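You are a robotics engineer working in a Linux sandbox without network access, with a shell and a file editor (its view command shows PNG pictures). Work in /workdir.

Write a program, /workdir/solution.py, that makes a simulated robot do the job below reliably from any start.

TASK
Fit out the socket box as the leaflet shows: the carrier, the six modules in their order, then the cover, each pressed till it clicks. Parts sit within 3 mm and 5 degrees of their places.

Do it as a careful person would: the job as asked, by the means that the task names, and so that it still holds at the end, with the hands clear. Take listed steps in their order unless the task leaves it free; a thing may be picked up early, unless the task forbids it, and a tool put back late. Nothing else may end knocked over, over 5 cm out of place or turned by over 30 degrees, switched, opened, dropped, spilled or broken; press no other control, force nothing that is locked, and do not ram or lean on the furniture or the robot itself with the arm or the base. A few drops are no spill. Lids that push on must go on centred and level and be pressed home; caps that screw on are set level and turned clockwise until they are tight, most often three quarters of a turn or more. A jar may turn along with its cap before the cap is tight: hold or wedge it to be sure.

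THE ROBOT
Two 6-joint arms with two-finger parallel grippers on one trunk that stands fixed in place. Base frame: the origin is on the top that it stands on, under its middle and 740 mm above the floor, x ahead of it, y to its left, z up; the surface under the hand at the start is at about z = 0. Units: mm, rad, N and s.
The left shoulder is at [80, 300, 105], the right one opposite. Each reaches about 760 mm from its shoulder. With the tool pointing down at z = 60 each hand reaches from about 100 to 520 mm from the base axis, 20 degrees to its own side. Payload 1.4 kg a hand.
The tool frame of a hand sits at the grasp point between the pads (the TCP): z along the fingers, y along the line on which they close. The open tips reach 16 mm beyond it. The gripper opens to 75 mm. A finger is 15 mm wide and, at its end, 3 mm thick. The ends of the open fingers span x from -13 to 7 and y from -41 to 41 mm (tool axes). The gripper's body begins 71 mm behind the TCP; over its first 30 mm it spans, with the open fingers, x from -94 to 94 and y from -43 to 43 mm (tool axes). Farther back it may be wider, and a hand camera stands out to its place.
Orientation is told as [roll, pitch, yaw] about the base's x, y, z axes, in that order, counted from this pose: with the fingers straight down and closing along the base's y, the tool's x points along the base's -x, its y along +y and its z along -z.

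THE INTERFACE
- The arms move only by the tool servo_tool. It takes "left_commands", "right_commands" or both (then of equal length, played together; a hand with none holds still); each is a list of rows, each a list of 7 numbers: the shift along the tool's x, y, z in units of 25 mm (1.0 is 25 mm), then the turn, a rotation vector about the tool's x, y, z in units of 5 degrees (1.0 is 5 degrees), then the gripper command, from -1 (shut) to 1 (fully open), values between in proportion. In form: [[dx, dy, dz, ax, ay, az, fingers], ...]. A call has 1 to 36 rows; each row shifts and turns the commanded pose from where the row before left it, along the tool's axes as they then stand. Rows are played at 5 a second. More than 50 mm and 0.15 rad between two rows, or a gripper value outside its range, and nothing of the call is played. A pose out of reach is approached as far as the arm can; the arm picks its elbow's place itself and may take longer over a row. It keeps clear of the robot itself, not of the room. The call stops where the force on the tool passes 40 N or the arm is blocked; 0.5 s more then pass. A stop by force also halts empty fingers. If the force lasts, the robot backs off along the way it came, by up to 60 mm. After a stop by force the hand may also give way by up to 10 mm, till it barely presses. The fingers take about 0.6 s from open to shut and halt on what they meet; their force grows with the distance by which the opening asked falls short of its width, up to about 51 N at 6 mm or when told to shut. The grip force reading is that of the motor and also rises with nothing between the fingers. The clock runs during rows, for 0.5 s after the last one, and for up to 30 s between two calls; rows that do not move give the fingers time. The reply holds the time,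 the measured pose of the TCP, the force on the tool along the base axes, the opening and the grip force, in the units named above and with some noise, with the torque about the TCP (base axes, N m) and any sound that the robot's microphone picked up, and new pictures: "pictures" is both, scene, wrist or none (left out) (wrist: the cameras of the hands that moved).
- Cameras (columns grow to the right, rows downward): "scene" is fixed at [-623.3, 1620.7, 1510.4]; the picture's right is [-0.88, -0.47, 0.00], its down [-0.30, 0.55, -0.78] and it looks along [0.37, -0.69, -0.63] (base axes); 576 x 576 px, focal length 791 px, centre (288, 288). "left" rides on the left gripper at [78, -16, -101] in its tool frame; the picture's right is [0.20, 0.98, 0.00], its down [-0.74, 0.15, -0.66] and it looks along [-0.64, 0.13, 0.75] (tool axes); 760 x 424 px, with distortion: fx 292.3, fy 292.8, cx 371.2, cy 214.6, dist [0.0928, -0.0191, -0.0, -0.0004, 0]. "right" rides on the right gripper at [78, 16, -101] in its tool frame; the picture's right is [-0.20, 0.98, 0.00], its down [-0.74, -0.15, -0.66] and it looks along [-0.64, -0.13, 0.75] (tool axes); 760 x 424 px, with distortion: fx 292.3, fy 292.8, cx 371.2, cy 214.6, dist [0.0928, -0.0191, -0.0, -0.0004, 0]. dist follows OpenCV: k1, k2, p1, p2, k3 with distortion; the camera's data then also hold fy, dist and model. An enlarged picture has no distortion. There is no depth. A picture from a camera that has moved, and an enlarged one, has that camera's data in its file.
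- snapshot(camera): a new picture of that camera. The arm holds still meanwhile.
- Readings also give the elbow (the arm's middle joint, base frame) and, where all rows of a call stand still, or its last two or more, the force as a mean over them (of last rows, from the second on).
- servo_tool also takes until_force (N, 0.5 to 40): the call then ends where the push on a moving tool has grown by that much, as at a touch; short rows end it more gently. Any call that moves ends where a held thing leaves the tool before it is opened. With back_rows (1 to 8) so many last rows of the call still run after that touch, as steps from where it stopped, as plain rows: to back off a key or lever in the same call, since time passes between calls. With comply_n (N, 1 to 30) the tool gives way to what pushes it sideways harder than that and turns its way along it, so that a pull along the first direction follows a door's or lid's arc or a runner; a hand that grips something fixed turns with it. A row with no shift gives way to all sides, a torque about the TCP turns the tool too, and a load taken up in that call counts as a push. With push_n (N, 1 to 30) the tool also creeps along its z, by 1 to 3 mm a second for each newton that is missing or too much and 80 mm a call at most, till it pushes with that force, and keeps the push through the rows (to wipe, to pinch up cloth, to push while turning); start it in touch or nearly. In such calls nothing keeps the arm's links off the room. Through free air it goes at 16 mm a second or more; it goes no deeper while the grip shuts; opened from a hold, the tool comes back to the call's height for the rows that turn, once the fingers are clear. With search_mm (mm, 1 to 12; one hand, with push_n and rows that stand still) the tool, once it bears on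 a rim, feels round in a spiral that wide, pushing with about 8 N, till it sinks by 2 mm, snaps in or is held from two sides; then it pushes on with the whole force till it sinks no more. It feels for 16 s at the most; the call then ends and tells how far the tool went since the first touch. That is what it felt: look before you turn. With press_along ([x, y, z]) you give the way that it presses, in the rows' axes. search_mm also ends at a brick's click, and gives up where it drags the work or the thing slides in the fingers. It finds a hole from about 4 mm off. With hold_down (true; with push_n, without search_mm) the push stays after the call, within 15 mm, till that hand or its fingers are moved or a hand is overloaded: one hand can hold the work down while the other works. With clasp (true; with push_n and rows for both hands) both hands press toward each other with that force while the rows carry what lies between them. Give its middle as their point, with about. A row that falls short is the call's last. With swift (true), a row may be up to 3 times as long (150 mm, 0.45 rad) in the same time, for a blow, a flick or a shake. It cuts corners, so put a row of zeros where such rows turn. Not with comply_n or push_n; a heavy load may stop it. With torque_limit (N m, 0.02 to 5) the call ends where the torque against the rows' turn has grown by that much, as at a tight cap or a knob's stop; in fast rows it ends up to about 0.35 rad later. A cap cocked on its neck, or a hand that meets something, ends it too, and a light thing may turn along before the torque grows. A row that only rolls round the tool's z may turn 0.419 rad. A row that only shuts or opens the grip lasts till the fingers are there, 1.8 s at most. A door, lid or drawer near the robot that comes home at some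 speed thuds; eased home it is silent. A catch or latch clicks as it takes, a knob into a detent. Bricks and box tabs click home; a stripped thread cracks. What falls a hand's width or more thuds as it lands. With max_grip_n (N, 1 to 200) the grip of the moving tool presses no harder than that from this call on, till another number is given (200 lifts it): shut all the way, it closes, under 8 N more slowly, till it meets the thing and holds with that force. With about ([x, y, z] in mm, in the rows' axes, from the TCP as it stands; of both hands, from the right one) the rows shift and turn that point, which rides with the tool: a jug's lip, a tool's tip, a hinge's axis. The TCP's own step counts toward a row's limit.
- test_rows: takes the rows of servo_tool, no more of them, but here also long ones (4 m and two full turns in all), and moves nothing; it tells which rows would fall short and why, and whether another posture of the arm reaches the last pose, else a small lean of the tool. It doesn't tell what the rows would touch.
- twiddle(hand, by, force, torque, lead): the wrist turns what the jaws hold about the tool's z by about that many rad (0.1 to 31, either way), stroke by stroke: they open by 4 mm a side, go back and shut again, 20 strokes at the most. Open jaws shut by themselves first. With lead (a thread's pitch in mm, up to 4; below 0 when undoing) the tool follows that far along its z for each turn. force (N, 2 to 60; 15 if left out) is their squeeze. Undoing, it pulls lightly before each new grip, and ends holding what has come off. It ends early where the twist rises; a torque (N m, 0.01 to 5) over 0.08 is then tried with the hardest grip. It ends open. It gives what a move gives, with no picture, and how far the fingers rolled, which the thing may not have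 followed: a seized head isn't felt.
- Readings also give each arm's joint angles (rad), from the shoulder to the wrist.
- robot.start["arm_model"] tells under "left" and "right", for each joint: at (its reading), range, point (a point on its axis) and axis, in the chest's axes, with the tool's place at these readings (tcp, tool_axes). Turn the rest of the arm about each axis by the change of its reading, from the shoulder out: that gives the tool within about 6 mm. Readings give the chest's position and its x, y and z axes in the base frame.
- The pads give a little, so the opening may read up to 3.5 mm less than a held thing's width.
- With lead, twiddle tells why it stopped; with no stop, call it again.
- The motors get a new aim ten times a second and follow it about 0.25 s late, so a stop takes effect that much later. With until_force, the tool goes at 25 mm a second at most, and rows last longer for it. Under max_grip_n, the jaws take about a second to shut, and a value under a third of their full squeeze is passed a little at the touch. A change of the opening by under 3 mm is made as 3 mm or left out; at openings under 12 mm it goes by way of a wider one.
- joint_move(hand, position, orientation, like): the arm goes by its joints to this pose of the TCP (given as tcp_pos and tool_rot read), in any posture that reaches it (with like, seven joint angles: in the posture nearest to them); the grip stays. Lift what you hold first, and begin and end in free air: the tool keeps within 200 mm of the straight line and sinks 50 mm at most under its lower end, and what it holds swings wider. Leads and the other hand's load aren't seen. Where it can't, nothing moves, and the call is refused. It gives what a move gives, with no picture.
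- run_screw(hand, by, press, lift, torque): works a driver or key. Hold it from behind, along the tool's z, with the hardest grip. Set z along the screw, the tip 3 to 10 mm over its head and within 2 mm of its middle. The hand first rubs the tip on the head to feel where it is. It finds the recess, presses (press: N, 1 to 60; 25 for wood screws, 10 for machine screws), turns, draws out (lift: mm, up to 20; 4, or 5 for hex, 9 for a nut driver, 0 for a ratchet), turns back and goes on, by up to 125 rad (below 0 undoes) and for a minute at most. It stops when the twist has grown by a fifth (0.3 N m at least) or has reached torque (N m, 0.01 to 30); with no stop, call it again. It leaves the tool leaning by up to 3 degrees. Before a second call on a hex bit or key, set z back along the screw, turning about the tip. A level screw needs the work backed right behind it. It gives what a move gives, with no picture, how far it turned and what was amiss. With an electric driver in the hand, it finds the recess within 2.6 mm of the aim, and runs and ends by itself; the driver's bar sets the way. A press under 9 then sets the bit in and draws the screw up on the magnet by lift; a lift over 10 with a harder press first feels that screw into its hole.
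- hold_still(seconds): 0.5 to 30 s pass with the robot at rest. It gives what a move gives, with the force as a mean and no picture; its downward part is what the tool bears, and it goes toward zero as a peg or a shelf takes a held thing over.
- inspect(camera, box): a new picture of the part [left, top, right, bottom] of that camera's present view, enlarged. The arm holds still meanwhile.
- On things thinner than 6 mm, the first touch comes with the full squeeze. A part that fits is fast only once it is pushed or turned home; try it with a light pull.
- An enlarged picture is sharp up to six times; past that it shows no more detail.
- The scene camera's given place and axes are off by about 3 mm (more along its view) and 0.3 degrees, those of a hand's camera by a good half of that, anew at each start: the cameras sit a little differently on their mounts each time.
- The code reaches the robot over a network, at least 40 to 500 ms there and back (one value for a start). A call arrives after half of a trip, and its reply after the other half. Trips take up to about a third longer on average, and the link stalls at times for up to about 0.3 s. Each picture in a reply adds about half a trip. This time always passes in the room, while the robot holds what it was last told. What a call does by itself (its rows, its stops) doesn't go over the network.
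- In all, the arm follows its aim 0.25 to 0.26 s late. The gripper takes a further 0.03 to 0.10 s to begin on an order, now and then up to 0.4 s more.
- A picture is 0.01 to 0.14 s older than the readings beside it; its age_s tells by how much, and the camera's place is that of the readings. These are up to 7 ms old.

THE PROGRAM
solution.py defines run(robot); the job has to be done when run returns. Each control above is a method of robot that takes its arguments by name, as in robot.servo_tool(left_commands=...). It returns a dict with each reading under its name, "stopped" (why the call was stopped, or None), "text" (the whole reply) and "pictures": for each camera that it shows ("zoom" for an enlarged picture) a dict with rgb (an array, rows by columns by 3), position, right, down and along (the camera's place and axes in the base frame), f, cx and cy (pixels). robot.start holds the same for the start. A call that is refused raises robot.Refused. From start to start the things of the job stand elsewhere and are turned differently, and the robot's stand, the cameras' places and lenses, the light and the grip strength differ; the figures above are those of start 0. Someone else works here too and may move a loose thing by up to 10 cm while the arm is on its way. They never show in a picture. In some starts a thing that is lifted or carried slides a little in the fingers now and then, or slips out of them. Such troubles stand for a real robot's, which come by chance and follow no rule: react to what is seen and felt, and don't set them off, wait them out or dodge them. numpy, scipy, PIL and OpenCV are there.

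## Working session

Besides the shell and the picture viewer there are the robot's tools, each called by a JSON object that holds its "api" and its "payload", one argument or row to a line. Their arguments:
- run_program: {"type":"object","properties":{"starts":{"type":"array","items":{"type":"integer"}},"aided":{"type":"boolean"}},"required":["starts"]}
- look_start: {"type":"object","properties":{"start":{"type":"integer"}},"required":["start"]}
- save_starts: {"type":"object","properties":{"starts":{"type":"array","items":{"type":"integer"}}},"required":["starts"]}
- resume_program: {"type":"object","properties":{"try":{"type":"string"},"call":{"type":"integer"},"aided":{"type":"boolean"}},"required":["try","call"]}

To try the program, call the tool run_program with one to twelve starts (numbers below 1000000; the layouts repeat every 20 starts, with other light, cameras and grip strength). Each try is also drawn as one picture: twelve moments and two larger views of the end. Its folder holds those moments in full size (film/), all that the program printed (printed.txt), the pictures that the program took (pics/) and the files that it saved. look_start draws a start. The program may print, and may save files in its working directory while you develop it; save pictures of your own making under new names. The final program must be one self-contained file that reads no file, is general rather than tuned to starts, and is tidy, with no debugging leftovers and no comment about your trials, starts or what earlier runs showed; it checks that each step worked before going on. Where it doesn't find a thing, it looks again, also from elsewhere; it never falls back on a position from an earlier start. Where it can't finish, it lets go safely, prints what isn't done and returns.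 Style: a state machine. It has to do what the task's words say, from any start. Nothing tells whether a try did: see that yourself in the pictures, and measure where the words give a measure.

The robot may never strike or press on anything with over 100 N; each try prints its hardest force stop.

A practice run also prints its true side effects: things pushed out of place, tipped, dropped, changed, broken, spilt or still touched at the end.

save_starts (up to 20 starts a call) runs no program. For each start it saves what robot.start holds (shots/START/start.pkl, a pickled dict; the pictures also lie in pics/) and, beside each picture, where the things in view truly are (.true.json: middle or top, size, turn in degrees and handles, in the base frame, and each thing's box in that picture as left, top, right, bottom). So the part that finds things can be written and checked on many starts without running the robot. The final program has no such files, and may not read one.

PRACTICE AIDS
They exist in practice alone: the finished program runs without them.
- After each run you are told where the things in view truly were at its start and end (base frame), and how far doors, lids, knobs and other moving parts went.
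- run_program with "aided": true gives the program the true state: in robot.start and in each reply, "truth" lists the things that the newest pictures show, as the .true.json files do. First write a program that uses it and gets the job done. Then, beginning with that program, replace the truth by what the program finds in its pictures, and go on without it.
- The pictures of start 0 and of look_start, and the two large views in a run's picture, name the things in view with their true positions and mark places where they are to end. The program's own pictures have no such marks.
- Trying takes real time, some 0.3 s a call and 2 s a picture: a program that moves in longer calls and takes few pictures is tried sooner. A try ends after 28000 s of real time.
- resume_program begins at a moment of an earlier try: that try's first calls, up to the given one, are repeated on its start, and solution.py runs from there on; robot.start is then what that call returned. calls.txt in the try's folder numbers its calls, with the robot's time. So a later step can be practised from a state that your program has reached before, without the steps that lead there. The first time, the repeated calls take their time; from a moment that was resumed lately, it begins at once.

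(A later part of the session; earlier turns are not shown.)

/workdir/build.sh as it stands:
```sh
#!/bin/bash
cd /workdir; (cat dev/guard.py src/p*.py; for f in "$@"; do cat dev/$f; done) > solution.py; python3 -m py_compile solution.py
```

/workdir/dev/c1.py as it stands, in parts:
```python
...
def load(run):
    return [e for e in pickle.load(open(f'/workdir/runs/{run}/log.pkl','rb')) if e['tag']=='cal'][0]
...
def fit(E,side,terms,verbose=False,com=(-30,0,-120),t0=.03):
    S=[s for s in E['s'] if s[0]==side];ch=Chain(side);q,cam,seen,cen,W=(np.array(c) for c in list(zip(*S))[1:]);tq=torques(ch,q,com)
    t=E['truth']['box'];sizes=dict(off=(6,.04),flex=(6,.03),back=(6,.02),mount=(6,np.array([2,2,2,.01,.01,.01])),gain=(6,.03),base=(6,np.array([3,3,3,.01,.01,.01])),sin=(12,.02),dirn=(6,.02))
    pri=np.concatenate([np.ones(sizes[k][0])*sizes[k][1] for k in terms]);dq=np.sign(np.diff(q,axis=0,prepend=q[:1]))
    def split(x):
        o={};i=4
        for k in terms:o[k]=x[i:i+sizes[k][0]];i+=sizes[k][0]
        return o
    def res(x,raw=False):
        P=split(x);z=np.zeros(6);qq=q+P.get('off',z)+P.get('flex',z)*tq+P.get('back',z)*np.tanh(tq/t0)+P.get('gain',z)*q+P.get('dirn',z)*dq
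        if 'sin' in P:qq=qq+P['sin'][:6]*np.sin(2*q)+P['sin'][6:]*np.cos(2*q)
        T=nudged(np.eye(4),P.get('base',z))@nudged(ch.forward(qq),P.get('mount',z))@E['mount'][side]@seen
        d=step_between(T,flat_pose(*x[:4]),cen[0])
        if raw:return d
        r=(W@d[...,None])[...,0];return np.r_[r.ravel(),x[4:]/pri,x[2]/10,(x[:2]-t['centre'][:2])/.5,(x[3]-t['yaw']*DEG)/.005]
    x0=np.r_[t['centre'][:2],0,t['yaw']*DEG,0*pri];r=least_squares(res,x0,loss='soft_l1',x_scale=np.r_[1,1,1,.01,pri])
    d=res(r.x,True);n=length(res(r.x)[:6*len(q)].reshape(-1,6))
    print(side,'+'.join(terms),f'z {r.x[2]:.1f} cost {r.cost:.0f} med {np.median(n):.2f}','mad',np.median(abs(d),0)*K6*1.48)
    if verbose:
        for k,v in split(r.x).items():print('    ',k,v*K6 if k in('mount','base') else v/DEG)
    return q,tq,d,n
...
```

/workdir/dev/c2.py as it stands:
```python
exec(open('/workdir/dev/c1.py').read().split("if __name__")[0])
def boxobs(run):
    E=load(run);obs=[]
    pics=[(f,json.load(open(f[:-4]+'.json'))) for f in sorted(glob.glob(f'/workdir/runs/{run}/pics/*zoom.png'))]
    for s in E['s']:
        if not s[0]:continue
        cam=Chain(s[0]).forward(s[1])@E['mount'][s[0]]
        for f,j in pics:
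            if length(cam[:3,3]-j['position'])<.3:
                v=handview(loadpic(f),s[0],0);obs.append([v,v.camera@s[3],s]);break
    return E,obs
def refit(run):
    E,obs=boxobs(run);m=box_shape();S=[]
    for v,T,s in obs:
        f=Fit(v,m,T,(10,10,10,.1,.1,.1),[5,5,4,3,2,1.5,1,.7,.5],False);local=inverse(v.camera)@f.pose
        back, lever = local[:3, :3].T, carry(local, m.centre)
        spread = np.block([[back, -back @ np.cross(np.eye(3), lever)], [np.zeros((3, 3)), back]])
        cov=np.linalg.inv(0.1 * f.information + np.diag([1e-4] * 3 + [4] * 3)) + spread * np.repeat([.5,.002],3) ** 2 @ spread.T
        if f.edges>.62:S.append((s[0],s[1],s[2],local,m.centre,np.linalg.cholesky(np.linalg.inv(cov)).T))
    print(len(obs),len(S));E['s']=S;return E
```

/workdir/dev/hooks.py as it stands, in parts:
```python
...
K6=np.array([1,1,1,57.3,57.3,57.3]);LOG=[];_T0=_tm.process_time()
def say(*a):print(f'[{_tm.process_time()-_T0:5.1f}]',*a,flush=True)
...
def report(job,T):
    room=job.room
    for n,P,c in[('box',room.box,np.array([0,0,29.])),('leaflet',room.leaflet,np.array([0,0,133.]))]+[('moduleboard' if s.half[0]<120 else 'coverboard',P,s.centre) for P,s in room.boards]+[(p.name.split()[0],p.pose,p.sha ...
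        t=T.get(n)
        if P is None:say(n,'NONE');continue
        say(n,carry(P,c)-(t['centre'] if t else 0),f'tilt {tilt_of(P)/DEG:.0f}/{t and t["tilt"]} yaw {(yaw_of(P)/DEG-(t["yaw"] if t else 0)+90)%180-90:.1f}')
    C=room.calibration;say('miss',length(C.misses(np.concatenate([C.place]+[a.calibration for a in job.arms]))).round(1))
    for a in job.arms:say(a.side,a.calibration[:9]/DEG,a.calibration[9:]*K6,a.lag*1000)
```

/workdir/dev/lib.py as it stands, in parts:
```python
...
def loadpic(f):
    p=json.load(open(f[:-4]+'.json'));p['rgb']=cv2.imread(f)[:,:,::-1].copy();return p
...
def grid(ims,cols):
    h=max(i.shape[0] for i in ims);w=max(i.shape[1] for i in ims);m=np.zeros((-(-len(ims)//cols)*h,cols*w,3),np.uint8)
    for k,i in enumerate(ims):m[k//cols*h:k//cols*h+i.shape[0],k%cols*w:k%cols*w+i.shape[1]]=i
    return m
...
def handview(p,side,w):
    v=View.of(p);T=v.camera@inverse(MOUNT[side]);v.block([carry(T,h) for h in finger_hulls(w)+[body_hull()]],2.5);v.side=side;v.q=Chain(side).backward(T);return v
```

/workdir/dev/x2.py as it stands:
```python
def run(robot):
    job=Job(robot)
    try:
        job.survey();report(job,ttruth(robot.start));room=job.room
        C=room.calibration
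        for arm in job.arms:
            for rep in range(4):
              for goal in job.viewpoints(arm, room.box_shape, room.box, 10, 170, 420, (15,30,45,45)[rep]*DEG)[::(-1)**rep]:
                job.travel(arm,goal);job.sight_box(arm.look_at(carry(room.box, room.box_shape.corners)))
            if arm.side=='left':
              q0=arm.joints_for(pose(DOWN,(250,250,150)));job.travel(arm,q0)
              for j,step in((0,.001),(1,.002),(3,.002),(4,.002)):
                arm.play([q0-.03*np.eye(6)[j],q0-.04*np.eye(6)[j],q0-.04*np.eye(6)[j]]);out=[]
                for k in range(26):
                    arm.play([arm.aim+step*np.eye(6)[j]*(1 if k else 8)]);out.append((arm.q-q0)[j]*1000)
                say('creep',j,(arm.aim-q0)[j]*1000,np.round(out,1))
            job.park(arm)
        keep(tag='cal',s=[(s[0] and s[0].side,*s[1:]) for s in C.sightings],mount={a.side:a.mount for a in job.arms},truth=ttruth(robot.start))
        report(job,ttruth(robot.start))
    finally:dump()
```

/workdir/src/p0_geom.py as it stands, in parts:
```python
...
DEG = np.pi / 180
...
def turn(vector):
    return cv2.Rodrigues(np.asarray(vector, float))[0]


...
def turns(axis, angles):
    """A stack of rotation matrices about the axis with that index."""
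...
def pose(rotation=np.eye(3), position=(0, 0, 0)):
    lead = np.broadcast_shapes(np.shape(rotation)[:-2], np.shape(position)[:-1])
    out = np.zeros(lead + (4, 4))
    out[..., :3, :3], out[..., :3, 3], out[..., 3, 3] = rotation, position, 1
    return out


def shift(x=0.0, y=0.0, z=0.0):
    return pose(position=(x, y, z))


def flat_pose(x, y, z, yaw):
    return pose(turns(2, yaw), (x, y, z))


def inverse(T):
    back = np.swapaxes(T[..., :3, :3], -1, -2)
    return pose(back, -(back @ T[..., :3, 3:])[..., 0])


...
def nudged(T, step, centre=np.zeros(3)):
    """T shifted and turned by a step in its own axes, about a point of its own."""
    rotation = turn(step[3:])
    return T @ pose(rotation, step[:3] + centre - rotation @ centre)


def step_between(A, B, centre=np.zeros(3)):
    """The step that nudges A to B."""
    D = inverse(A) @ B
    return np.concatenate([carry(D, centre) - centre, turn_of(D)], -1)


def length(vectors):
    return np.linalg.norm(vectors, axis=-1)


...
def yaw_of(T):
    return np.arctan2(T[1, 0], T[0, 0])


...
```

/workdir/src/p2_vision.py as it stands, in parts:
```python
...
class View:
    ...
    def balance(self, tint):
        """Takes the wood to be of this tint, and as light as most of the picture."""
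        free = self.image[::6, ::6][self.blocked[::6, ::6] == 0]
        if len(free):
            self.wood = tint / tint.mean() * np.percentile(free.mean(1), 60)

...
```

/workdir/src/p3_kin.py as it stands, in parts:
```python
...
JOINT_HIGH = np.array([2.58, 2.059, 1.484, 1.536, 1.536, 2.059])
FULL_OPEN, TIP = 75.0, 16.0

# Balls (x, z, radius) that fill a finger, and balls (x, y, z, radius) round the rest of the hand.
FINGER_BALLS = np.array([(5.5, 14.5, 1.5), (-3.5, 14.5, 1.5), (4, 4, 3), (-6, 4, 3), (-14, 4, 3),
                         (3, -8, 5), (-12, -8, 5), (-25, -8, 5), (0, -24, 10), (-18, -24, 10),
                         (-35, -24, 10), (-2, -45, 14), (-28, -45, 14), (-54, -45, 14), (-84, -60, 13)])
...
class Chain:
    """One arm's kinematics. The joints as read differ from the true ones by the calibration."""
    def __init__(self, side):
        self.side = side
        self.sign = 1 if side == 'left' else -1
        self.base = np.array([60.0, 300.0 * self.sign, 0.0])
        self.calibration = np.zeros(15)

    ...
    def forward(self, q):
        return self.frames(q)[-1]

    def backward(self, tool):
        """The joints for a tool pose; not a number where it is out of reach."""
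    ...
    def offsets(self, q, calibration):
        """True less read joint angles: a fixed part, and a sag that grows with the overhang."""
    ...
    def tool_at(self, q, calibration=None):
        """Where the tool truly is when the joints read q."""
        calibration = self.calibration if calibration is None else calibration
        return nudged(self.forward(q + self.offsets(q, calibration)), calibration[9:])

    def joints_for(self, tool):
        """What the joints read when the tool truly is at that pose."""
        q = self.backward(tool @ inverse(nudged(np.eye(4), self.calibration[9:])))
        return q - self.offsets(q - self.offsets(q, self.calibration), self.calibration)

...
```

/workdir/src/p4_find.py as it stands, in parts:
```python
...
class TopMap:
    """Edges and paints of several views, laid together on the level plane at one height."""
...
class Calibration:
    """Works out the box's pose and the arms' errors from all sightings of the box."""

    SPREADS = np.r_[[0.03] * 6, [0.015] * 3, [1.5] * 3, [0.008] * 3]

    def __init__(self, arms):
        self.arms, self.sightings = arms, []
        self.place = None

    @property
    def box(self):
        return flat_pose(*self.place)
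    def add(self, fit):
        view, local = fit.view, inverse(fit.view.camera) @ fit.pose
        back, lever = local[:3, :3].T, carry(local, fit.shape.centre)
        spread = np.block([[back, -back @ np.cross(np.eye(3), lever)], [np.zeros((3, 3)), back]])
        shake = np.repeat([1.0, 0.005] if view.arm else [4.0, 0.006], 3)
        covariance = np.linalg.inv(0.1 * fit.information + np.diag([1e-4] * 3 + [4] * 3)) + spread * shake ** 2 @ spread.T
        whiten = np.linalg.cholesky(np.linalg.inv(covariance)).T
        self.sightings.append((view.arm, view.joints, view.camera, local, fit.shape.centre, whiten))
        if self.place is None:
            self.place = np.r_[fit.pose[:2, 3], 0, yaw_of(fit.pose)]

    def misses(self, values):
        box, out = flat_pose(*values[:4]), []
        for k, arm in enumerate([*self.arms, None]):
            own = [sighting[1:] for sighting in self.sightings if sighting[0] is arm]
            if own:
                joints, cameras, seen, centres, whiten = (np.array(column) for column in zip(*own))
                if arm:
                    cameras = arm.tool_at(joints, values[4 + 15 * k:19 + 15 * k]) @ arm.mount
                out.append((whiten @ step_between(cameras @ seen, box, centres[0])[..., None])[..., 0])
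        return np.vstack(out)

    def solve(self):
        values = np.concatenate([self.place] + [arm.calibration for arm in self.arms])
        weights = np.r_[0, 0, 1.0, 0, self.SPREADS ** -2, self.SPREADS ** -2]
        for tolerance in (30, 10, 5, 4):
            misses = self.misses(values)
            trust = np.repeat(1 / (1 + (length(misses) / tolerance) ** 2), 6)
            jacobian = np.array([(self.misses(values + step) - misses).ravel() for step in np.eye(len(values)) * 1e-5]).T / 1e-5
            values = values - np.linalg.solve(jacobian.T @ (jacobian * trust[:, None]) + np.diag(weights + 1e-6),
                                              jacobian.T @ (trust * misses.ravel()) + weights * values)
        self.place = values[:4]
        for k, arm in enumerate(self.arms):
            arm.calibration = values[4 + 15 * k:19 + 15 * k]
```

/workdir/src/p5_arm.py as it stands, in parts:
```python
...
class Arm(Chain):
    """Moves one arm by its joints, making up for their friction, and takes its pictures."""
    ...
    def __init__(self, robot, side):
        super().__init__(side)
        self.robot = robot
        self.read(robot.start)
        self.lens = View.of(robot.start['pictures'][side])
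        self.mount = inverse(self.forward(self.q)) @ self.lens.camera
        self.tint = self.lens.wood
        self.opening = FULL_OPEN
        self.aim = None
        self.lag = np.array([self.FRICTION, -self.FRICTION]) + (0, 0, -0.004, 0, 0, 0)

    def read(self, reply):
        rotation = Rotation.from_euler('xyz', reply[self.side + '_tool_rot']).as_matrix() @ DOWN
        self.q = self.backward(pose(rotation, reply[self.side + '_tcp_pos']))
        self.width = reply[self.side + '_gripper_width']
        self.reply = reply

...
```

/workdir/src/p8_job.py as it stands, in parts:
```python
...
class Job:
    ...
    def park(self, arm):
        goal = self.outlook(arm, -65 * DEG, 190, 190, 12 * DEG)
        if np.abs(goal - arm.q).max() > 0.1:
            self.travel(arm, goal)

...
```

```bash
cd /workdir; python3 - <<'E'
s=open('dev/c1.py').read()
s=s.replace("dirn=(6,.02))","dirn=(6,.02),tilt=(2,.02),bpos=(3,20),poff=(6,.05),link=(7,5))")
s=s.replace("        T=nudged(np.eye(4),P.get('base',z))@nudged(ch.forward(qq),P.get('mount',z))@E['mount'][side]@seen",
"""        F=ch.forward(qq)
        if 'poff' in P:F[:,:3,3]=ch.forward(qq+P['poff'])[:,:3,3]
        if 'link' in P:
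            H=turns(2,qq[:,0]);l=P['link']
            for k,v in((1,(l[0],l[6],0)),(2,(l[1],0,l[2])),(3,(l[3],0,0)),(4,(l[4],0,l[5]))):F[:,:3,3]+=H@turns(1,qq[:,1:k].sum(1))@np.array(v)
        Bs=shift(*ch.base)@pose(turn(np.r_[P.get('tilt',z[:2]),0]),P.get('bpos',z[:3]))@shift(*-ch.base)
        T=Bs@nudged(np.eye(4),P.get('base',z))@nudged(F,P.get('mount',z))@E['mount'][side]@seen""")
s=s.replace("if k in('mount','base') else","if k in('mount','base') else v if k in('bpos','link') else")
s=s.replace("x[2]/10,(x[:2]-t['centre'][:2])/.5,(x[3]-t['yaw']*DEG)/.005]","np.repeat(np.r_[x[2]/3,(x[:2]-t['centre'][:2])/1,(x[3]-t['yaw']*DEG)/.02],10)]")
open('dev/c1.py','w').write(s)
E
cat > /tmp/a.py <<'E'
exec(open('/workdir/dev/c2.py').read())
E=pickle.load(open('/tmp/E29.pkl','rb'))
for side in('left','right'):
    B=['off','mount','dirn']
    for ex in([],['tilt'],['bpos'],['poff'],['link'],['tilt','bpos'],['tilt','poff'],['tilt','bpos','flex'],['tilt','bpos','gain'],['tilt','bpos','link'],['tilt','bpos','poff']):fit(E,side,B+ex,ex in (['tilt','bpos','flex'],['tilt','poff']))
E
python3 /tmp/a.py
```

```text
left off+mount+dirn z -0.4 cost 272 med 2.28 mad [0.56 0.63 0.87 0.26 0.22 0.16]
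left off+mount+dirn+tilt z -0.2 cost 259 med 2.17 mad [0.59 0.61 0.88 0.25 0.21 0.15]
left off+mount+dirn+bpos z -0.0 cost 121 med 1.93 mad [0.55 0.66 0.6  0.23 0.28 0.16]
left off+mount+dirn+poff z -0.8 cost 256 med 2.17 mad [0.64 0.82 0.79 0.29 0.23 0.17]
left off+mount+dirn+link z -0.6 cost 238 med 3.06 mad [1.46 1.16 0.64 0.26 0.24 0.17]
left off+mount+dirn+tilt+bpos z -0.0 cost 118 med 1.98 mad [0.61 0.6  0.61 0.26 0.27 0.15]
left off+mount+dirn+tilt+poff z -0.6 cost 243 med 2.27 mad [0.66 0.69 0.86 0.27 0.22 0.13]
     off [-2.05 -0.67 -0.57 -3.33  3.47 -5.51]
     mount [-0.48 -0.25 -3.82  0.21 -0.08 -0.12]
     dirn [-0.11 -0.02 -0.1  -0.09 -0.18 -0.15]
     tilt [-0.26 -0.44]
     poff [ 0.35  0.89  1.06 -1.18  0.01 -0.33]
left off+mount+dirn+tilt+bpos+flex z -0.0 cost 104 med 1.79 mad [0.56 0.63 0.54 0.21 0.18 0.13]
     off [-0.52 -0.28 -1.21 -5.16  3.47 -5.34]
     mount [-0.28 -0.74 -0.27  0.27 -0.03 -0.09]
     dirn [-0.11 -0.06 -0.04 -0.09 -0.11 -0.15]
     tilt [-0.35 -0.48]
     bpos [-17.6   -2.5    2.99]
     flex [-0.    0.06  0.35 -0.04  1.23  0.75]
left off+mount+dirn+tilt+bpos+gain z -0.0 cost 101 med 1.71 mad [0.53 0.65 0.45 0.21 0.21 0.12]
left off+mount+dirn+tilt+bpos+link z -0.0 cost 115 med 1.88 mad [0.6  0.58 0.42 0.26 0.27 0.13]
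left off+mount+dirn+tilt+bpos+poff z -0.0 cost 110 med 1.99 mad [0.7  0.67 0.57 0.25 0.23 0.15]
right off+mount+dirn z 0.8 cost 155 med 2.80 mad [0.63 0.84 1.1  0.44 0.18 0.17]
right off+mount+dirn+tilt z 0.9 cost 77 med 1.64 mad [0.68 0.51 0.41 0.21 0.17 0.1 ]
right off+mount+dirn+bpos z 0.0 cost 154 med 2.84 mad [0.66 0.85 1.18 0.44 0.17 0.17]
right off+mount+dirn+poff z 0.3 cost 126 med 2.38 mad [0.53 0.72 0.84 0.3  0.2  0.19]
right off+mount+dirn+link z 1.0 cost 145 med 2.75 mad [0.64 0.66 1.14 0.42 0.19 0.19]
right off+mount+dirn+tilt+bpos z 0.0 cost 74 med 1.61 mad [0.72 0.5  0.41 0.22 0.16 0.1 ]
right off+mount+dirn+tilt+poff z 0.6 cost 76 med 1.54 mad [0.57 0.49 0.37 0.22 0.16 0.11]
     off [-1.01  0.47  0.28  0.6   0.42 -0.34]
     mount [ 1.    0.61 -1.37 -0.1   0.18 -0.06]
     dirn [-0.16 -0.01  0.02 -0.11 -0.17 -0.11]
     tilt [-0.54 -0.75]
     poff [ 0.11  0.08 -0.2   0.27 -0.03  0.97]
right off+mount+dirn+tilt+bpos+flex z 0.0 cost 66 med 1.44 mad [0.5  0.6  0.4  0.21 0.15 0.1 ]
     off [-0.26  0.28 -0.29  0.89  0.43 -0.22]
     mount [ 1.2   1.21 -0.62 -0.09  0.19 -0.08]
     dirn [-0.15 -0.03  0.01 -0.09 -0.17 -0.11]
     tilt [-0.29 -0.97]
     bpos [ 5.45 -1.45 -1.6 ]
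     flex [-0.    0.04  0.08  0.25  0.75  0.86]
right off+mount+dirn+tilt+bpos+gain z 0.0 cost 66 med 1.39 mad [0.51 0.53 0.37 0.22 0.15 0.12]
right off+mount+dirn+tilt+bpos+link z 0.0 cost 70 med 1.54 mad [0.49 0.52 0.32 0.23 0.15 0.1 ]
right off+mount+dirn+tilt+bpos+poff z 0.0 cost 72 med 1.52 mad [0.62 0.51 0.45 0.24 0.15 0.1 ]
```

```bash
cd /workdir; python3 - <<'E'
s=open('src/p3_kin.py').read()
s=s.replace("self.calibration = np.zeros(15)","self.calibration = np.zeros(len(ARM_SPREADS))")
s=s.replace("FULL_OPEN, TIP = 75.0, 16.0\n","""FULL_OPEN, TIP = 75.0, 16.0

# How far off an arm may be: its joints' zeros, their sag, the hand's mount, the arm's foot.
ARM_SPREADS = np.r_[0.015, 0.015, 0.015, 0.05, 0.05, 0.05, [0.005] * 3, [1.2] * 3, [0.004] * 3, [20] * 3, 0.01, 0.01, 0.001]
""")
s=s.replace("""        return nudged(self.forward(q + self.offsets(q, calibration)), calibration[9:])
""","""        footing = nudged(np.eye(4), calibration[15:], self.base)
        return footing @ nudged(self.forward(q + self.offsets(q, calibration)), calibration[9:15])
""")
s=s.replace("""        q = self.backward(tool @ inverse(nudged(np.eye(4), self.calibration[9:])))
""","""        footing = nudged(np.eye(4), self.calibration[15:], self.base)
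        q = self.backward(inverse(footing) @ tool @ inverse(nudged(np.eye(4), self.calibration[9:15])))
""")
open('src/p3_kin.py','w').write(s)
s=open('src/p4_find.py').read()
a=s.index("    SPREADS = np.r_");b=s.index("    def __init__(self, arms):\n        self.arms, self.sightings")
s=s[:a]+s[b:]
s=s.replace("shake = np.repeat([1.0, 0.005] if view.arm","shake = np.repeat([0.7, 0.003] if view.arm")
a=s.index("    def misses(self, values):\n        box")
s=s[:a]+'''    def misses(self, values):
        """The sightings' misses, and how far the start poses lie from where they were read."""
        box, out = flat_pose(*values[:4]), []
        for arm, calibration in zip([*self.arms, None], [*np.split(values[4:], 2), None]):
            own = [sighting[1:] for sighting in self.sightings if sighting[0] is arm]
            if own:
                joints, cameras, seen, centres, whiten = (np.array(column) for column in zip(*own))
                if arm:
                    cameras = arm.tool_at(joints, calibration) @ arm.mount
                out.append((whiten @ step_between(cameras @ seen, box, centres[0])[..., None])[..., 0])
            if arm:
                out.append(step_between(arm.forward(arm.home), arm.tool_at(arm.home, calibration)) * np.repeat([0.4, 0], 3))
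        return np.vstack(out)

    def solve(self):
        values = np.concatenate([self.place] + [arm.calibration for arm in self.arms])
        weights = np.r_[0, 0, 0.1, 0, ARM_SPREADS ** -2, ARM_SPREADS ** -2]
        for tolerance in (30, 10, 5, 4):
            misses = self.misses(values)
            trust = np.repeat(1 / (1 + (length(misses) / tolerance) ** 2), 6)
            jacobian = np.array([(self.misses(values + step) - misses).ravel() for step in np.eye(len(values)) * 1e-5]).T / 1e-5
            values = values - np.linalg.solve(jacobian.T @ (jacobian * trust[:, None]) + np.diag(weights + 1e-6),
                                              jacobian.T @ (trust * misses.ravel()) + weights * values)
        self.place = values[:4]
        for arm, calibration in zip(self.arms, np.split(values[4:], 2)):
            arm.calibration = calibration


'''
open('src/p4_find.py','w').write(s)
s=open('src/p5_arm.py').read()
s=s.replace("        self.read(robot.start)\n","        self.read(robot.start)\n        self.home = self.q\n")
open('src/p5_arm.py','w').write(s)
s=open('dev/hooks.py').read()
s=s.replace("a.calibration[9:]*K6,a.lag*1000)","a.calibration[9:15]*K6,a.calibration[15:]*K6,(a.lag*1000).round().tolist())")
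s+='''
_play=Arm.play;PL=[]
def _logged(self,aims,**o):
    a0=self.aim
    try:return _play(self,aims,**o)
    finally:
        PL.append((self.side,a0,np.array(aims),self.q,self.reply['text'],o))
        if self.aim is None or np.abs(self.aim-self.q).max()>.06:say('DEV',self.side,np.array(aims)[-1],self.q,self.reply['text'][:300].replace('\\n',' | '))
Arm.play=_logged
def dump():_pk.dump(LOG+[dict(tag='play',PL=PL)],open('log.pkl','wb'))
'''
open('dev/hooks.py','w').write(s)
s=open('dev/x2.py').read()
a=s.index("            if arm.side=='left':");b=s.index("            job.park(arm)")
s=s[:a]+s[b:]
s=s.replace("for rep in range(4):","for rep in range(2,4):")
open('dev/x2.py','w').write(s)
E
./build.sh hooks.py x2.py; tail -32 runs/013_start21/calls.txt | head -12
```

```text
124 262.0 s servo_tool
125 262.3 s inspect
126 266.1 s servo_tool
127 266.4 s inspect
128 270.2 s servo_tool
129 270.5 s inspect
130 273.6 s servo_tool
131 273.9 s inspect
132 278.0 s servo_tool
133 278.3 s inspect
134 282.4 s servo_tool
135 282.6 s inspect
```

{"api": "run_program", "payload": {
  "starts": [21,32],
  "aided": true
}}

```text
start 21: the program ran to its end; ended at 361 s after 161 calls; force stops 0; side effects: none; picture: runs/014_start21/film.png
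truly, at the start (base frame, mm): socket box middle [315.0, 24.0, 29.0], turned -130.0 degrees; carrier frame middle [238.0, 281.0, 16.0], turned 144.0 degrees; white power socket middle [400.0, -332.0, 28.0], turned 165.0 degrees; black rocker module middle [229.0, -170.0, 20.0], turned 163.0 degrees; yellow charger module middle [293.0, -194.0, 20.0], turned 120.0 degrees; green pilot light middle [380.0, -195.0, 29.0], turned -90.0 degrees; blue dimmer module middle [336.0, -291.0, 20.0], turned 12.0 degrees; red power socket middle [254.0, -275.0, 28.0], turned 135.0 degrees; cover frame middle [439.0, 385.0, 19.0], turned 54.0 degrees; socket cover board middle [333.0, 322.0, 5.0], turned -93.0 degrees; socket module board middle [330.0, -270.0, 5.0], turned -90.0 degrees; socket strip leaflet middle [574.0, 39.0, 133.0], turned -88.0 degrees
truly, at the end (base frame, mm): socket box middle [315.0, 24.0, 29.0], turned -130.0 degrees; carrier frame middle [238.0, 281.0, 16.0], turned 144.0 degrees; white power socket middle [400.0, -332.0, 28.0], turned 165.0 degrees; green pilot light middle [380.0, -195.0, 29.0], turned -90.0 degrees; blue dimmer module middle [336.0, -291.0, 20.0], turned 12.0 degrees; cover frame middle [439.0, 385.0, 19.0], turned 54.0 degrees; socket cover board middle [333.0, 322.0, 5.0], turned -93.0 degrees; socket module board middle [330.0, -270.0, 5.0], turned -90.0 degrees
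.77 10.91  0.  ] tilt 0/0 yaw 0.5
[ 23.6] moduleboard [233.49 209.57  -0.5 ] tilt 0/0 yaw 2.1
[ 23.6] coverboard [ 2.81  3.09 -0.5 ] tilt 0/0 yaw -0.5
[ 23.6] carrier [ 2.97  3.31 -1.67] tilt 1/0 yaw -0.6
[ 23.6] white [-0.88 -0.11  1.36] tilt 3/0 yaw 88.6
[ 23.6] black [-46.25 953.84  31.59] tilt 4/106 yaw -70.8
[ 23.6] yellow [-0.04  2.25 -1.08] tilt 84/85 yaw -0.1
[ 23.6] green [ 2.94  0.74 -4.45] tilt 0/0 yaw 2.4
[ 23.6] blue [4.02 1.77 0.12] tilt 87/85 yaw 11.5
[ 23.6] red [-0.03  1.76 -1.43] tilt 2/0 yaw 89.8
[ 23.6] cover [ 3.36  3.28 -1.63] tilt 1/0 yaw -0.5
[ 23.6] miss [1.2 1.3 1.  1.7 1.  1.5 1.  1.3 1.6 0.8 0.8 0.7 2.2 1.6 2.  1.2 1.3 1.5 1.1 1.8 1.2 1.2 0.7 0.9]
[ 23.6] left [-0.04  0.35 -0.04 -0.09 -1.35  2.83 -0.    0.06  0.18] [ 0.93 -1.49 -0.73  0.09  0.03  0.06] [ 2.79  5.47 -2.24  0.35 -0.79 -0.  ] [[5.0, 17.0, 12.0, 13.0, 12.0, 10.0], [-7.0, -12.0, -22.0, -13.0, -13.0, -9.0]]
[ 23.6] right [ 0.11 -0.48  0.17  0.57 -0.96  1.3   0.18  0.12  0.1 ] [ 1.55 -1.16 -0.2   0.09 -0.14  0.04] [ 3.92  0.21 -1.31 -0.41 -0.03  0.  ] [[7.0, 15.0, 17.0, 10.0, 9.0, 11.0], [-5.0, -16.0, -15.0, -21.0, -14.0, -10.0]]
[ 36.6] box [ 1.42  1.6  -1.2 ] tilt 0/0 yaw -0.1
[ 36.6] leaflet [ 3.77 10.91  0.  ] tilt 0/0 yaw 0.5
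[ 36.6] moduleboard [233.49 209.57  -0.5 ] tilt 0/0 yaw 2.1
[ 36.6] coverboard [ 2.81  3.09 -0.5 ] tilt 0/0 yaw -0.5
[ 36.6] carrier [ 2.97  3.31 -1.67] tilt 1/0 yaw -0.6
[ 36.6] white [-0.88 -0.11  1.36] tilt 3/0 yaw 88.6
[ 36.6] black [-46.25 953.84  31.59] tilt 4/106 yaw -70.8
[ 36.6] yellow [-0.04  2.25 -1.08] tilt 84/85 yaw -0.1
[ 36.6] green [ 2.94  0.74 -4.45] tilt 0/0 yaw 2.4
[ 36.6] blue [4.02 1.77 0.12] tilt 87/85 yaw 11.5
[ 36.6] red [-0.03  1.76 -1.43] tilt 2/0 yaw 89.8
[ 36.6] cover [ 3.36  3.28 -1.63] tilt 1/0 yaw -0.5
[ 36.6] miss [1.6 1.6 0.8 2.1 1.1 1.6 0.7 0.7 2.3 0.8 1.1 0.9 1.4 0.5 1.2 1.7 1.8 1.1 1.2 1.2 0.6 2.7 2.3 0.7 2.3 1.5 2.7 1.4 1.3 2.3 2.5 0.7 2.6 1.8 2.3 0.8 1.8 1.4 0.6 1.7 1.3 1.2 2.3 0.7 3.  1.1 0.8
 3.1 1.4 1.5 1.3 2.  1.3 1.3 0.6 1.4 0.9 1.1 1.7 0.8 1.7 1.3 0.5 0.9]
[ 36.6] left [ 0.08  0.31  0.06 -0.31 -1.41  3.01  0.05  0.17  0.43] [ 1.62 -1.24 -1.37  0.02  0.08  0.05] [ 3.18  4.28 -1.82  0.36 -0.81  0.  ] [[7.0, 16.0, 12.0, 13.0, 14.0, 13.0], [-5.0, -14.0, -24.0, -14.0, -19.0, -10.0]]
[ 36.6] right [ 0.09 -0.69 -0.21  0.83 -1.04  1.31  0.23  0.24  0.34] [ 1.25 -1.38 -0.28  0.12 -0.08  0.05] [ 3.99  0.96 -3.25 -0.43  0.01  0.  ] [[9.0, 14.0, 21.0, 7.0, 11.0, 10.0], [-6.0, -15.0, -12.0, -22.0, -16.0, -9.0]]

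start 32: the program ran to its end; ended at 325 s after 160 calls; force stops 0; side effects: none; picture: runs/014_start32/film.png
truly, at the start (base frame, mm): socket box middle [294.0, 161.0, 29.0], turned -175.0 degrees; carrier frame middle [219.0, 474.0, 14.0], turned 97.0 degrees; white power socket middle [449.0, -149.0, 25.0], turned -177.0 degrees; black rocker module middle [328.0, 32.0, 20.0], turned -120.0 degrees; yellow charger module middle [267.0, -188.0, 18.0], turned -82.0 degrees; green pilot light middle [426.0, -26.0, 20.0], turned -129.0 degrees; blue dimmer module middle [259.0, -122.0, 20.0], turned -118.0 degrees; red power socket middle [288.0, -68.0, 28.0], turned -92.0 degrees; cover frame middle [391.0, 621.0, 19.0], turned -43.0 degrees; socket strip leaflet middle [571.0, 262.0, 133.0], turned -88.0 degrees; socket module board middle [338.0, -73.0, 5.0], turned -92.0 degrees; socket cover board middle [321.0, 543.0, 5.0], turned -86.0 degrees
truly, at the end (base frame, mm): socket box middle [276.0, 236.0, 29.0], turned -156.0 degrees; carrier frame middle [219.0, 474.0, 14.0], turned 97.0 degrees; white power socket middle [448.0, -149.0, 25.0], turned -177.0 degrees; black rocker module middle [328.0, 32.0, 20.0], turned -120.0 degrees; green pilot light middle [426.0, -26.0, 20.0], turned -129.0 degrees; red power socket middle [288.0, -68.0, 28.0], turned -92.0 degrees; cover frame middle [391.0, 621.0, 19.0], turned -43.0 degrees; socket cover board middle [321.0, 543.0, 5.0], turned -86.0 degrees
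[ 26.2] box [-4.07 -2.7  -0.02] tilt 0/0 yaw 0.5
[ 26.2] leaflet [ 15.93 -15.52   0.  ] tilt 0/0 yaw -0.2
[ 26.2] moduleboard [ 25.09 380.62  -0.5 ] tilt 0/0 yaw 5.9
[ 26.2] coverboard [-2.22 -4.88 -0.5 ] tilt 0/0 yaw -0.2
[ 26.2] carrier [-3.18 -7.21  3.75] tilt 7/11 yaw -0.3
[ 26.2] white NONE
[ 26.2] black [ 5.08 -0.1   4.1 ] tilt 81/85 yaw 5.2
[ 26.2] yellow [ 2.88 -3.69 -3.83] tilt 74/68 yaw -5.1
[ 26.2] green [-0.84 -3.79 -1.92] tilt 84/85 yaw -6.3
[ 26.2] blue [-0.17 -4.28 -3.43] tilt 84/85 yaw -22.4
[ 26.2] red [ 1.42 -2.61 -1.49] tilt 1/0 yaw -89.0
[ 26.2] cover [-4.67  1.26 -0.45] tilt 0/0 yaw 1.3
[ 26.2] miss [ 3.   4.5  3.   3.5  1.2  3.   2.5  6.3  7.4  5.4  0.7  6.8 12.4  4.4  5.   1.   1.1  1.8  2.3  2.6  1.9  0.7]
[ 26.2] left [ 0.49 -0.02  0.15  0.13  2.26  2.15  0.13  0.04 -0.  ] [-2.9  -0.42  0.24  0.28  0.07  0.03] [  0.99 -10.13  -2.73  -0.33  -0.68   0.  ] [[9.0, 11.0, 13.0, 14.0, 11.0, 12.0], [-8.0, -12.0, -19.0, -10.0, -16.0, -9.0]]
[ 26.2] right [ 0.88  0.17  0.78  2.43 -1.36  0.77  0.19  0.14  0.16] [ 1.04  0.43 -0.97 -0.07  0.03 -0.01] [14.1  -3.69 -0.6  -0.34 -0.52  0.  ] [[7.0, 18.0, 13.0, 8.0, 15.0, 12.0], [-7.0, -13.0, -19.0, -10.0, -11.0, -9.0]]
[ 32.1] box [-2.23 -2.71 -0.07] tilt 0/0 yaw 0.3
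[ 32.1] leaflet [ 15.93 -15.52   0.  ] tilt 0/0 yaw -0.2
[ 32.1] moduleboard [ 25.09 380.62  -0.5 ] tilt 0/0 yaw 5.9
[ 32.1] coverboard [-2.22 -4.88 -0.5 ] tilt 0/0 yaw -0.2
[ 32.1] carrier [-3.18 -7.21  3.75] tilt 7/11 yaw -0.3
[ 32.1] white NONE
[ 32.1] black [ 5.08 -0.1   4.1 ] tilt 81/85 yaw 5.2
[ 32.1] yellow [ 2.88 -3.69 -3.83] tilt 74/68 yaw -5.1
[ 32.1] green [-0.84 -3.79 -1.92] tilt 84/85 yaw -6.3
[ 32.1] blue [-0.17 -4.28 -3.43] tilt 84/85 yaw -22.4
[ 32.1] red [ 1.42 -2.61 -1.49] tilt 1/0 yaw -89.0
[ 32.1] cover [-4.67  1.26 -0.45] tilt 0/0 yaw 1.3
[ 32.1] miss [ 3.4  4.6  3.4  5.8  1.5  3.5  3.5  6.2  6.7  4.7  6.8  2.1  0.7  6.8 12.4  4.4  5.   1.   1.1  1.8  2.3  2.6  1.9  0.7]
[ 32.1] left [ 0.41 -0.15  0.87 -0.47  2.13  2.35  0.21  0.11 -0.02] [-2.6   1.07 -0.27  0.14  0.06 -0.01] [  1.5  -10.68   0.23  -0.35  -0.61   0.  ] [[13.0, 10.0, 15.0, 13.0, 11.0, 16.0], [-5.0, -13.0, -14.0, -12.0, -18.0, -8.0]]
[ 32.1] right [ 0.69  0.15  0.79  2.44 -1.36  0.78  0.2   0.14  0.16] [ 1.06  0.43 -1.   -0.07  0.03 -0.01] [14.4  -2.87 -0.71 -0.34 -0.52  0.  ] [[8.0, 17.0, 14.0, 15.0, 19.0, 14.0], [-7.0, -16.0, -13.0, -20.0, -15.0, -11.0]]
```

View /workdir/runs/014_start32/film.png

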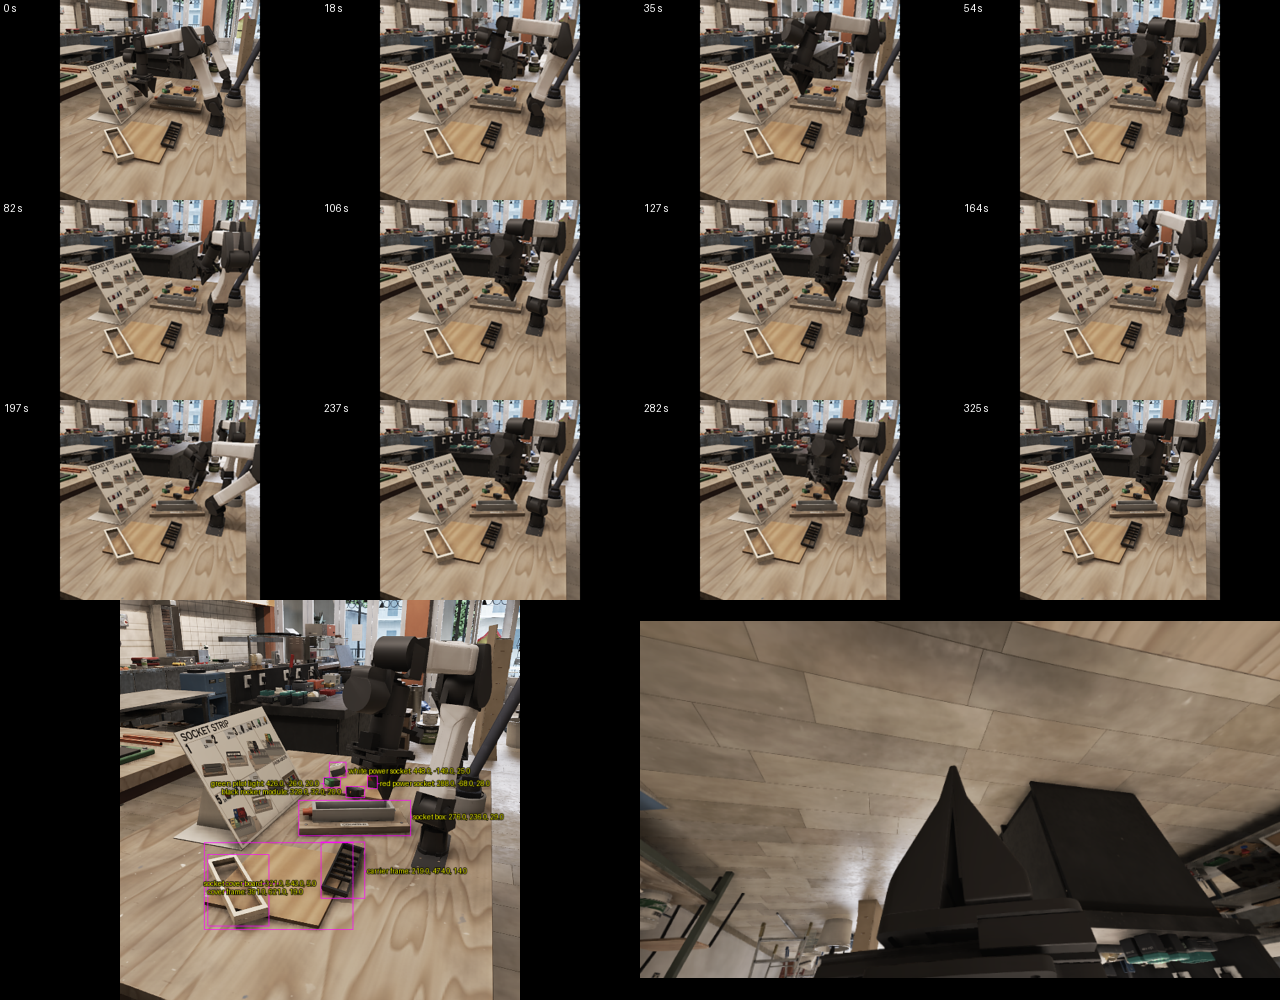

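```bash
cd /workdir; cat > /tmp/a.py <<'E'
exec(open('/workdir/dev/c2.py').read())
E=load('014_start32')
for s in E['s']:
    if s[0]:
        T=Chain(s[0]).forward(s[1])@E['mount'][s[0]]@s[3];print(s[0],T[:3,3],round(yaw_of(T)/DEG,1),s[1],Chain(s[0]).forward(s[1])[:3,3])
E
python3 /tmp/a.py; grep -c . runs/014_start32/calls.txt; grep DEV runs/014*/printed.txt
```

```text
left [271.32 152.6    1.89] 6.6 [-0.44 -0.32  0.21  1.44 -0.01  0.01] [229.09 218.58 199.79]
left [274.62 161.56  -4.52] 7.0 [-1.03 -0.31  0.2   1.44 -0.01  0.01] [156.1  136.41 198.62]
left [271.47 152.62   1.88] 6.6 [-0.44 -0.32  0.21  1.44 -0.01  0.01] [229.09 218.58 199.79]
right [294.32 169.98  28.98] 4.8 [ 0.87 -0.07 -0.04  1.29  0.   -0.01] [245.68 -78.62 214.49]
right [275.95 144.35  36.4 ] 5.1 [ 0.43 -0.31  0.2   1.44  0.    0.01] [ 232.61 -220.04  198.81]
right [281.2  175.15  34.41] 6.0 [ 1.04 -0.32  0.19  1.45  0.    0.  ] [ 155.51 -135.51  202.79]
left [290.89 154.68  11.39] 6.1 [ 0.62 -0.64  0.66  1.32 -0.76 -1.29] [254.27 260.07 207.21]
left [273.77 158.81  -6.31] 5.9 [-1.12 -0.58  0.58  1.13  0.21 -0.42] [157.29 140.8  151.42]
left [276.47 161.06   0.06] 6.7 [-0.58 -0.24  0.4   1.29 -0.39  0.52] [204.16 154.79 142.53]
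left [275.85 159.57  -4.82] 6.3 [-1.15 -0.26  0.37  1.3   0.52  0.6 ] [235.43 160.74 183.38]
left [291.81 158.18   2.58] 6.5 [-0.23 -0.46  0.47  1.36 -0.37  1.38] [237.86 237.9  156.15]
left [289.98 155.46  -1.8 ] 7.2 [-0.55  0.3  -0.17  1.4  -0.11  1.52] [376.41 134.64 138.31]
left [304.93 158.96  10.77] 6.9 [ 0.8  -0.28  0.51  1.34 -0.82  1.76] [270.85 382.97 142.66]
right [291.13 179.32  22.74] 7.7 [ 0.74  0.39 -0.53  1.37  0.5  -1.5 ] [351.49  23.24 213.28]
right [281.32 185.87  26.89] 6.0 [ 1.13 -0.26  0.4   0.97  0.14 -1.46] [211.61 -30.48 165.63]
right [282.74 184.5   18.09] 6.0 [ 1.22  0.24 -0.13  0.91 -0.15 -1.23] [273.37  91.28 185.33]
right [289.37 181.43  16.94] 5.7 [ 1.    0.47 -0.39  1.    0.09 -0.58] [319.34  91.47 150.66]
right [293.76 178.49  27.71] 5.8 [ 0.71 -0.45  0.46  0.83  0.04 -0.22] [ 273.52 -120.02  191.72]
right [283.58 187.05  19.91] 6.2 [ 1.22  0.25 -0.18  0.94  0.01  0.26] [194.   104.95 180.52]
right [295.03 174.98  20.03] 5.3 [0.64 0.29 0.05 1.1  0.66 1.  ] [260.1   12.83 149.76]
left [287.5  146.21   0.99] 6.2 [-0.64 -0.22  0.    1.32  0.25 -1.92] [311.5  114.13 261.64]
left [299.28 154.69  11.35] 6.4 [ 0.34 -0.23  0.49  1.07 -0.59 -1.7 ] [349.22 267.09 172.78]
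160
```

```bash
cd /workdir; cat /tmp/t1.py | head -40; cat >> dev/lib.py <<'E'
def sweepviews(run,n=16):
    fs=sorted(glob.glob(f'/workdir/runs/{run}/pics/*left.png')+glob.glob(f'/workdir/runs/{run}/pics/*right.png'))
    return [handview(loadpic(f),'left' if 'left' in f else 'right',0) for f in fs if '/000_' not in f][:n]
E
cat > /tmp/a.py <<'E'
exec(open('/workdir/dev/lib.py').read())
ims=[]
for run in('014_start21','014_start32','013_start29'):
    V=sweepviews(run);out=0
    for side in('left','right'):
        own=[v for v in V if v.side==side];t=np.median([v.wood for v in own],0)
        for v in own:v.balance(t)
    M=[TopMap([v],4) for v in V]
    tm=TopMap(V,4);e=length(cv2.GaussianBlur(np.ascontiguousarray(tm.layers[...,:2]),(0,0),2))
    ims.append(cv2.resize(np.dstack([np.clip(e*600,0,255).astype(np.uint8)]*3).transpose(1,0,2)[::-1,::-1],None,fx=1.3,fy=1.3))
cv2.imwrite('/tmp/o.png',grid(ims,2))
E
python3 /tmp/a.py
```

```text
import sys;sys.path.insert(0,'/workdir/dev')
from lib import *
box=box_shape();leaf=leaflet_shape();OUT=[]
gx,gy=np.meshgrid(np.arange(120,400,8),np.arange(-450,500,8));G=np.c_[gx.ravel(),gy.ravel(),0*gx.ravel()]
for s in map(int,sys.argv[1:]):
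    t0=time.time();T=truth(s);arms=[Chain('left'),Chain('right')];views=[]
    for a in arms:
        a.mount=MOUNT[a.side];V=[handview(loadpic(f),a.side,0) for f in sorted(glob.glob(f'/workdir/runs/008_start{s}/pics/*{a.side}.png'))[2:]]
        if not V:continue
        tint=np.median(np.vstack([sample(v.image,v.pixels(G))[v.shows(v.pixels(G))&(length(G-v.camera[:3,3])<400)] for v in V]),0)
        for v in V:v.arm=a;v.joints=v.q;v.balance(tint)
        views+=V
    sv=loadpng(szooms(s)['box']);f=find_box(sv,box);B0=flat_pose(*T['box']['centre'][:2],0,T['box']['yaw']*DEG)
    K=[1,1,1,57.3,57.3,57.3]
    print(s,'scene box',f'{f.edges:.2f} {f.paint:.2f} {f.seen:.2f}',step_between(B0,f.pose)*K,time.time()-t0)
    C=Calibration(arms)
    if f.score>.4:C.add(f)
    else:C.place=np.r_[B0[:3,3],yaw_of(B0)]
    sc=[]
    for a in arms:
      for v in best_views([v for v in views if v.arm is a],box,C.box,10):
        v.camera=a.tool_at(v.joints)@a.mount
        f=seek_near(v,box,C.box,*((25,3*DEG) if any(x[0] is a for x in C.sightings) else (80,8*DEG)),(30,30,15,.05,.05,.1));sc.append(f'{f.edges:.2f}/{f.seen:.1f}')
        if f.edges>.45 and f.seen>.4:C.add(f);C.solve()
    print(*sc)
    vals=np.concatenate([C.place]+[a.calibration for a in arms]);print('miss',length(C.misses(vals)).round(1),'box',step_between(B0,C.box)*K,time.time()-t0)
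    for a in arms:print(a.side,a.calibration[:9]/DEG,a.calibration[9:]*K)
    for v in views:v.camera=v.arm.tool_at(v.joints)@v.arm.mount;v.block([carry(C.box,b[:3]+CORNERS*b[3:]) for b in box.solid],4)
    views=[v for a in arms for v in [v for v in views if v.arm is a][:8]]
    def rep(n,f,sh):
        if f is None:print('  ',n,'NONE');return
        t=T.get(n);c=carry(f.pose,sh.centre)
        print('  ',n,f'{f.score:.2f} e{f.edges:.2f} p{f.paint:.2f} s{f.seen:.2f}',c-t['centre'] if t else c,f'tilt {tilt_of(f.pose)/DEG:.0f} {t and t["tilt"]} yaw {(yaw_of(f.pose)/DEG-(t["yaw"] if t else 0)+90)%180-90:.1f}',f'{time.time()-t0:.1f}')
    Lf=find_leaflet(views,leaf);print('   leaflet',Lf[:2,3]-T['leaflet']['centre'][:2],yaw_of(Lf)/DEG-T['leaflet']['yaw'],time.time()-t0)
    for v in views:v.block([carry(Lf@SHEET,np.array([0,152,0])+CORNERS*(210,152,1))],4)
    m9=TopMap(views,9)
    for n,sh in(('moduleboard',board_shape(110,100)),('coverboard',board_shape(125,110))):rep(n,find_level(views,m9,sh,9,np.arange(0,180,2)*DEG,(20,20,3,.02,.02,.05)),sh)
    m=TopMap(views,23).layers;OUT.append((np.dstack([length(m[...,:2]),m[...,2],m[...,3]-.4]).clip(0,1)*255).astype(np.uint8))
    P=parts_in_order();taken=[]
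    for p in [P[k] for k in(0,7,6,5,4,3,1,2)]:
```

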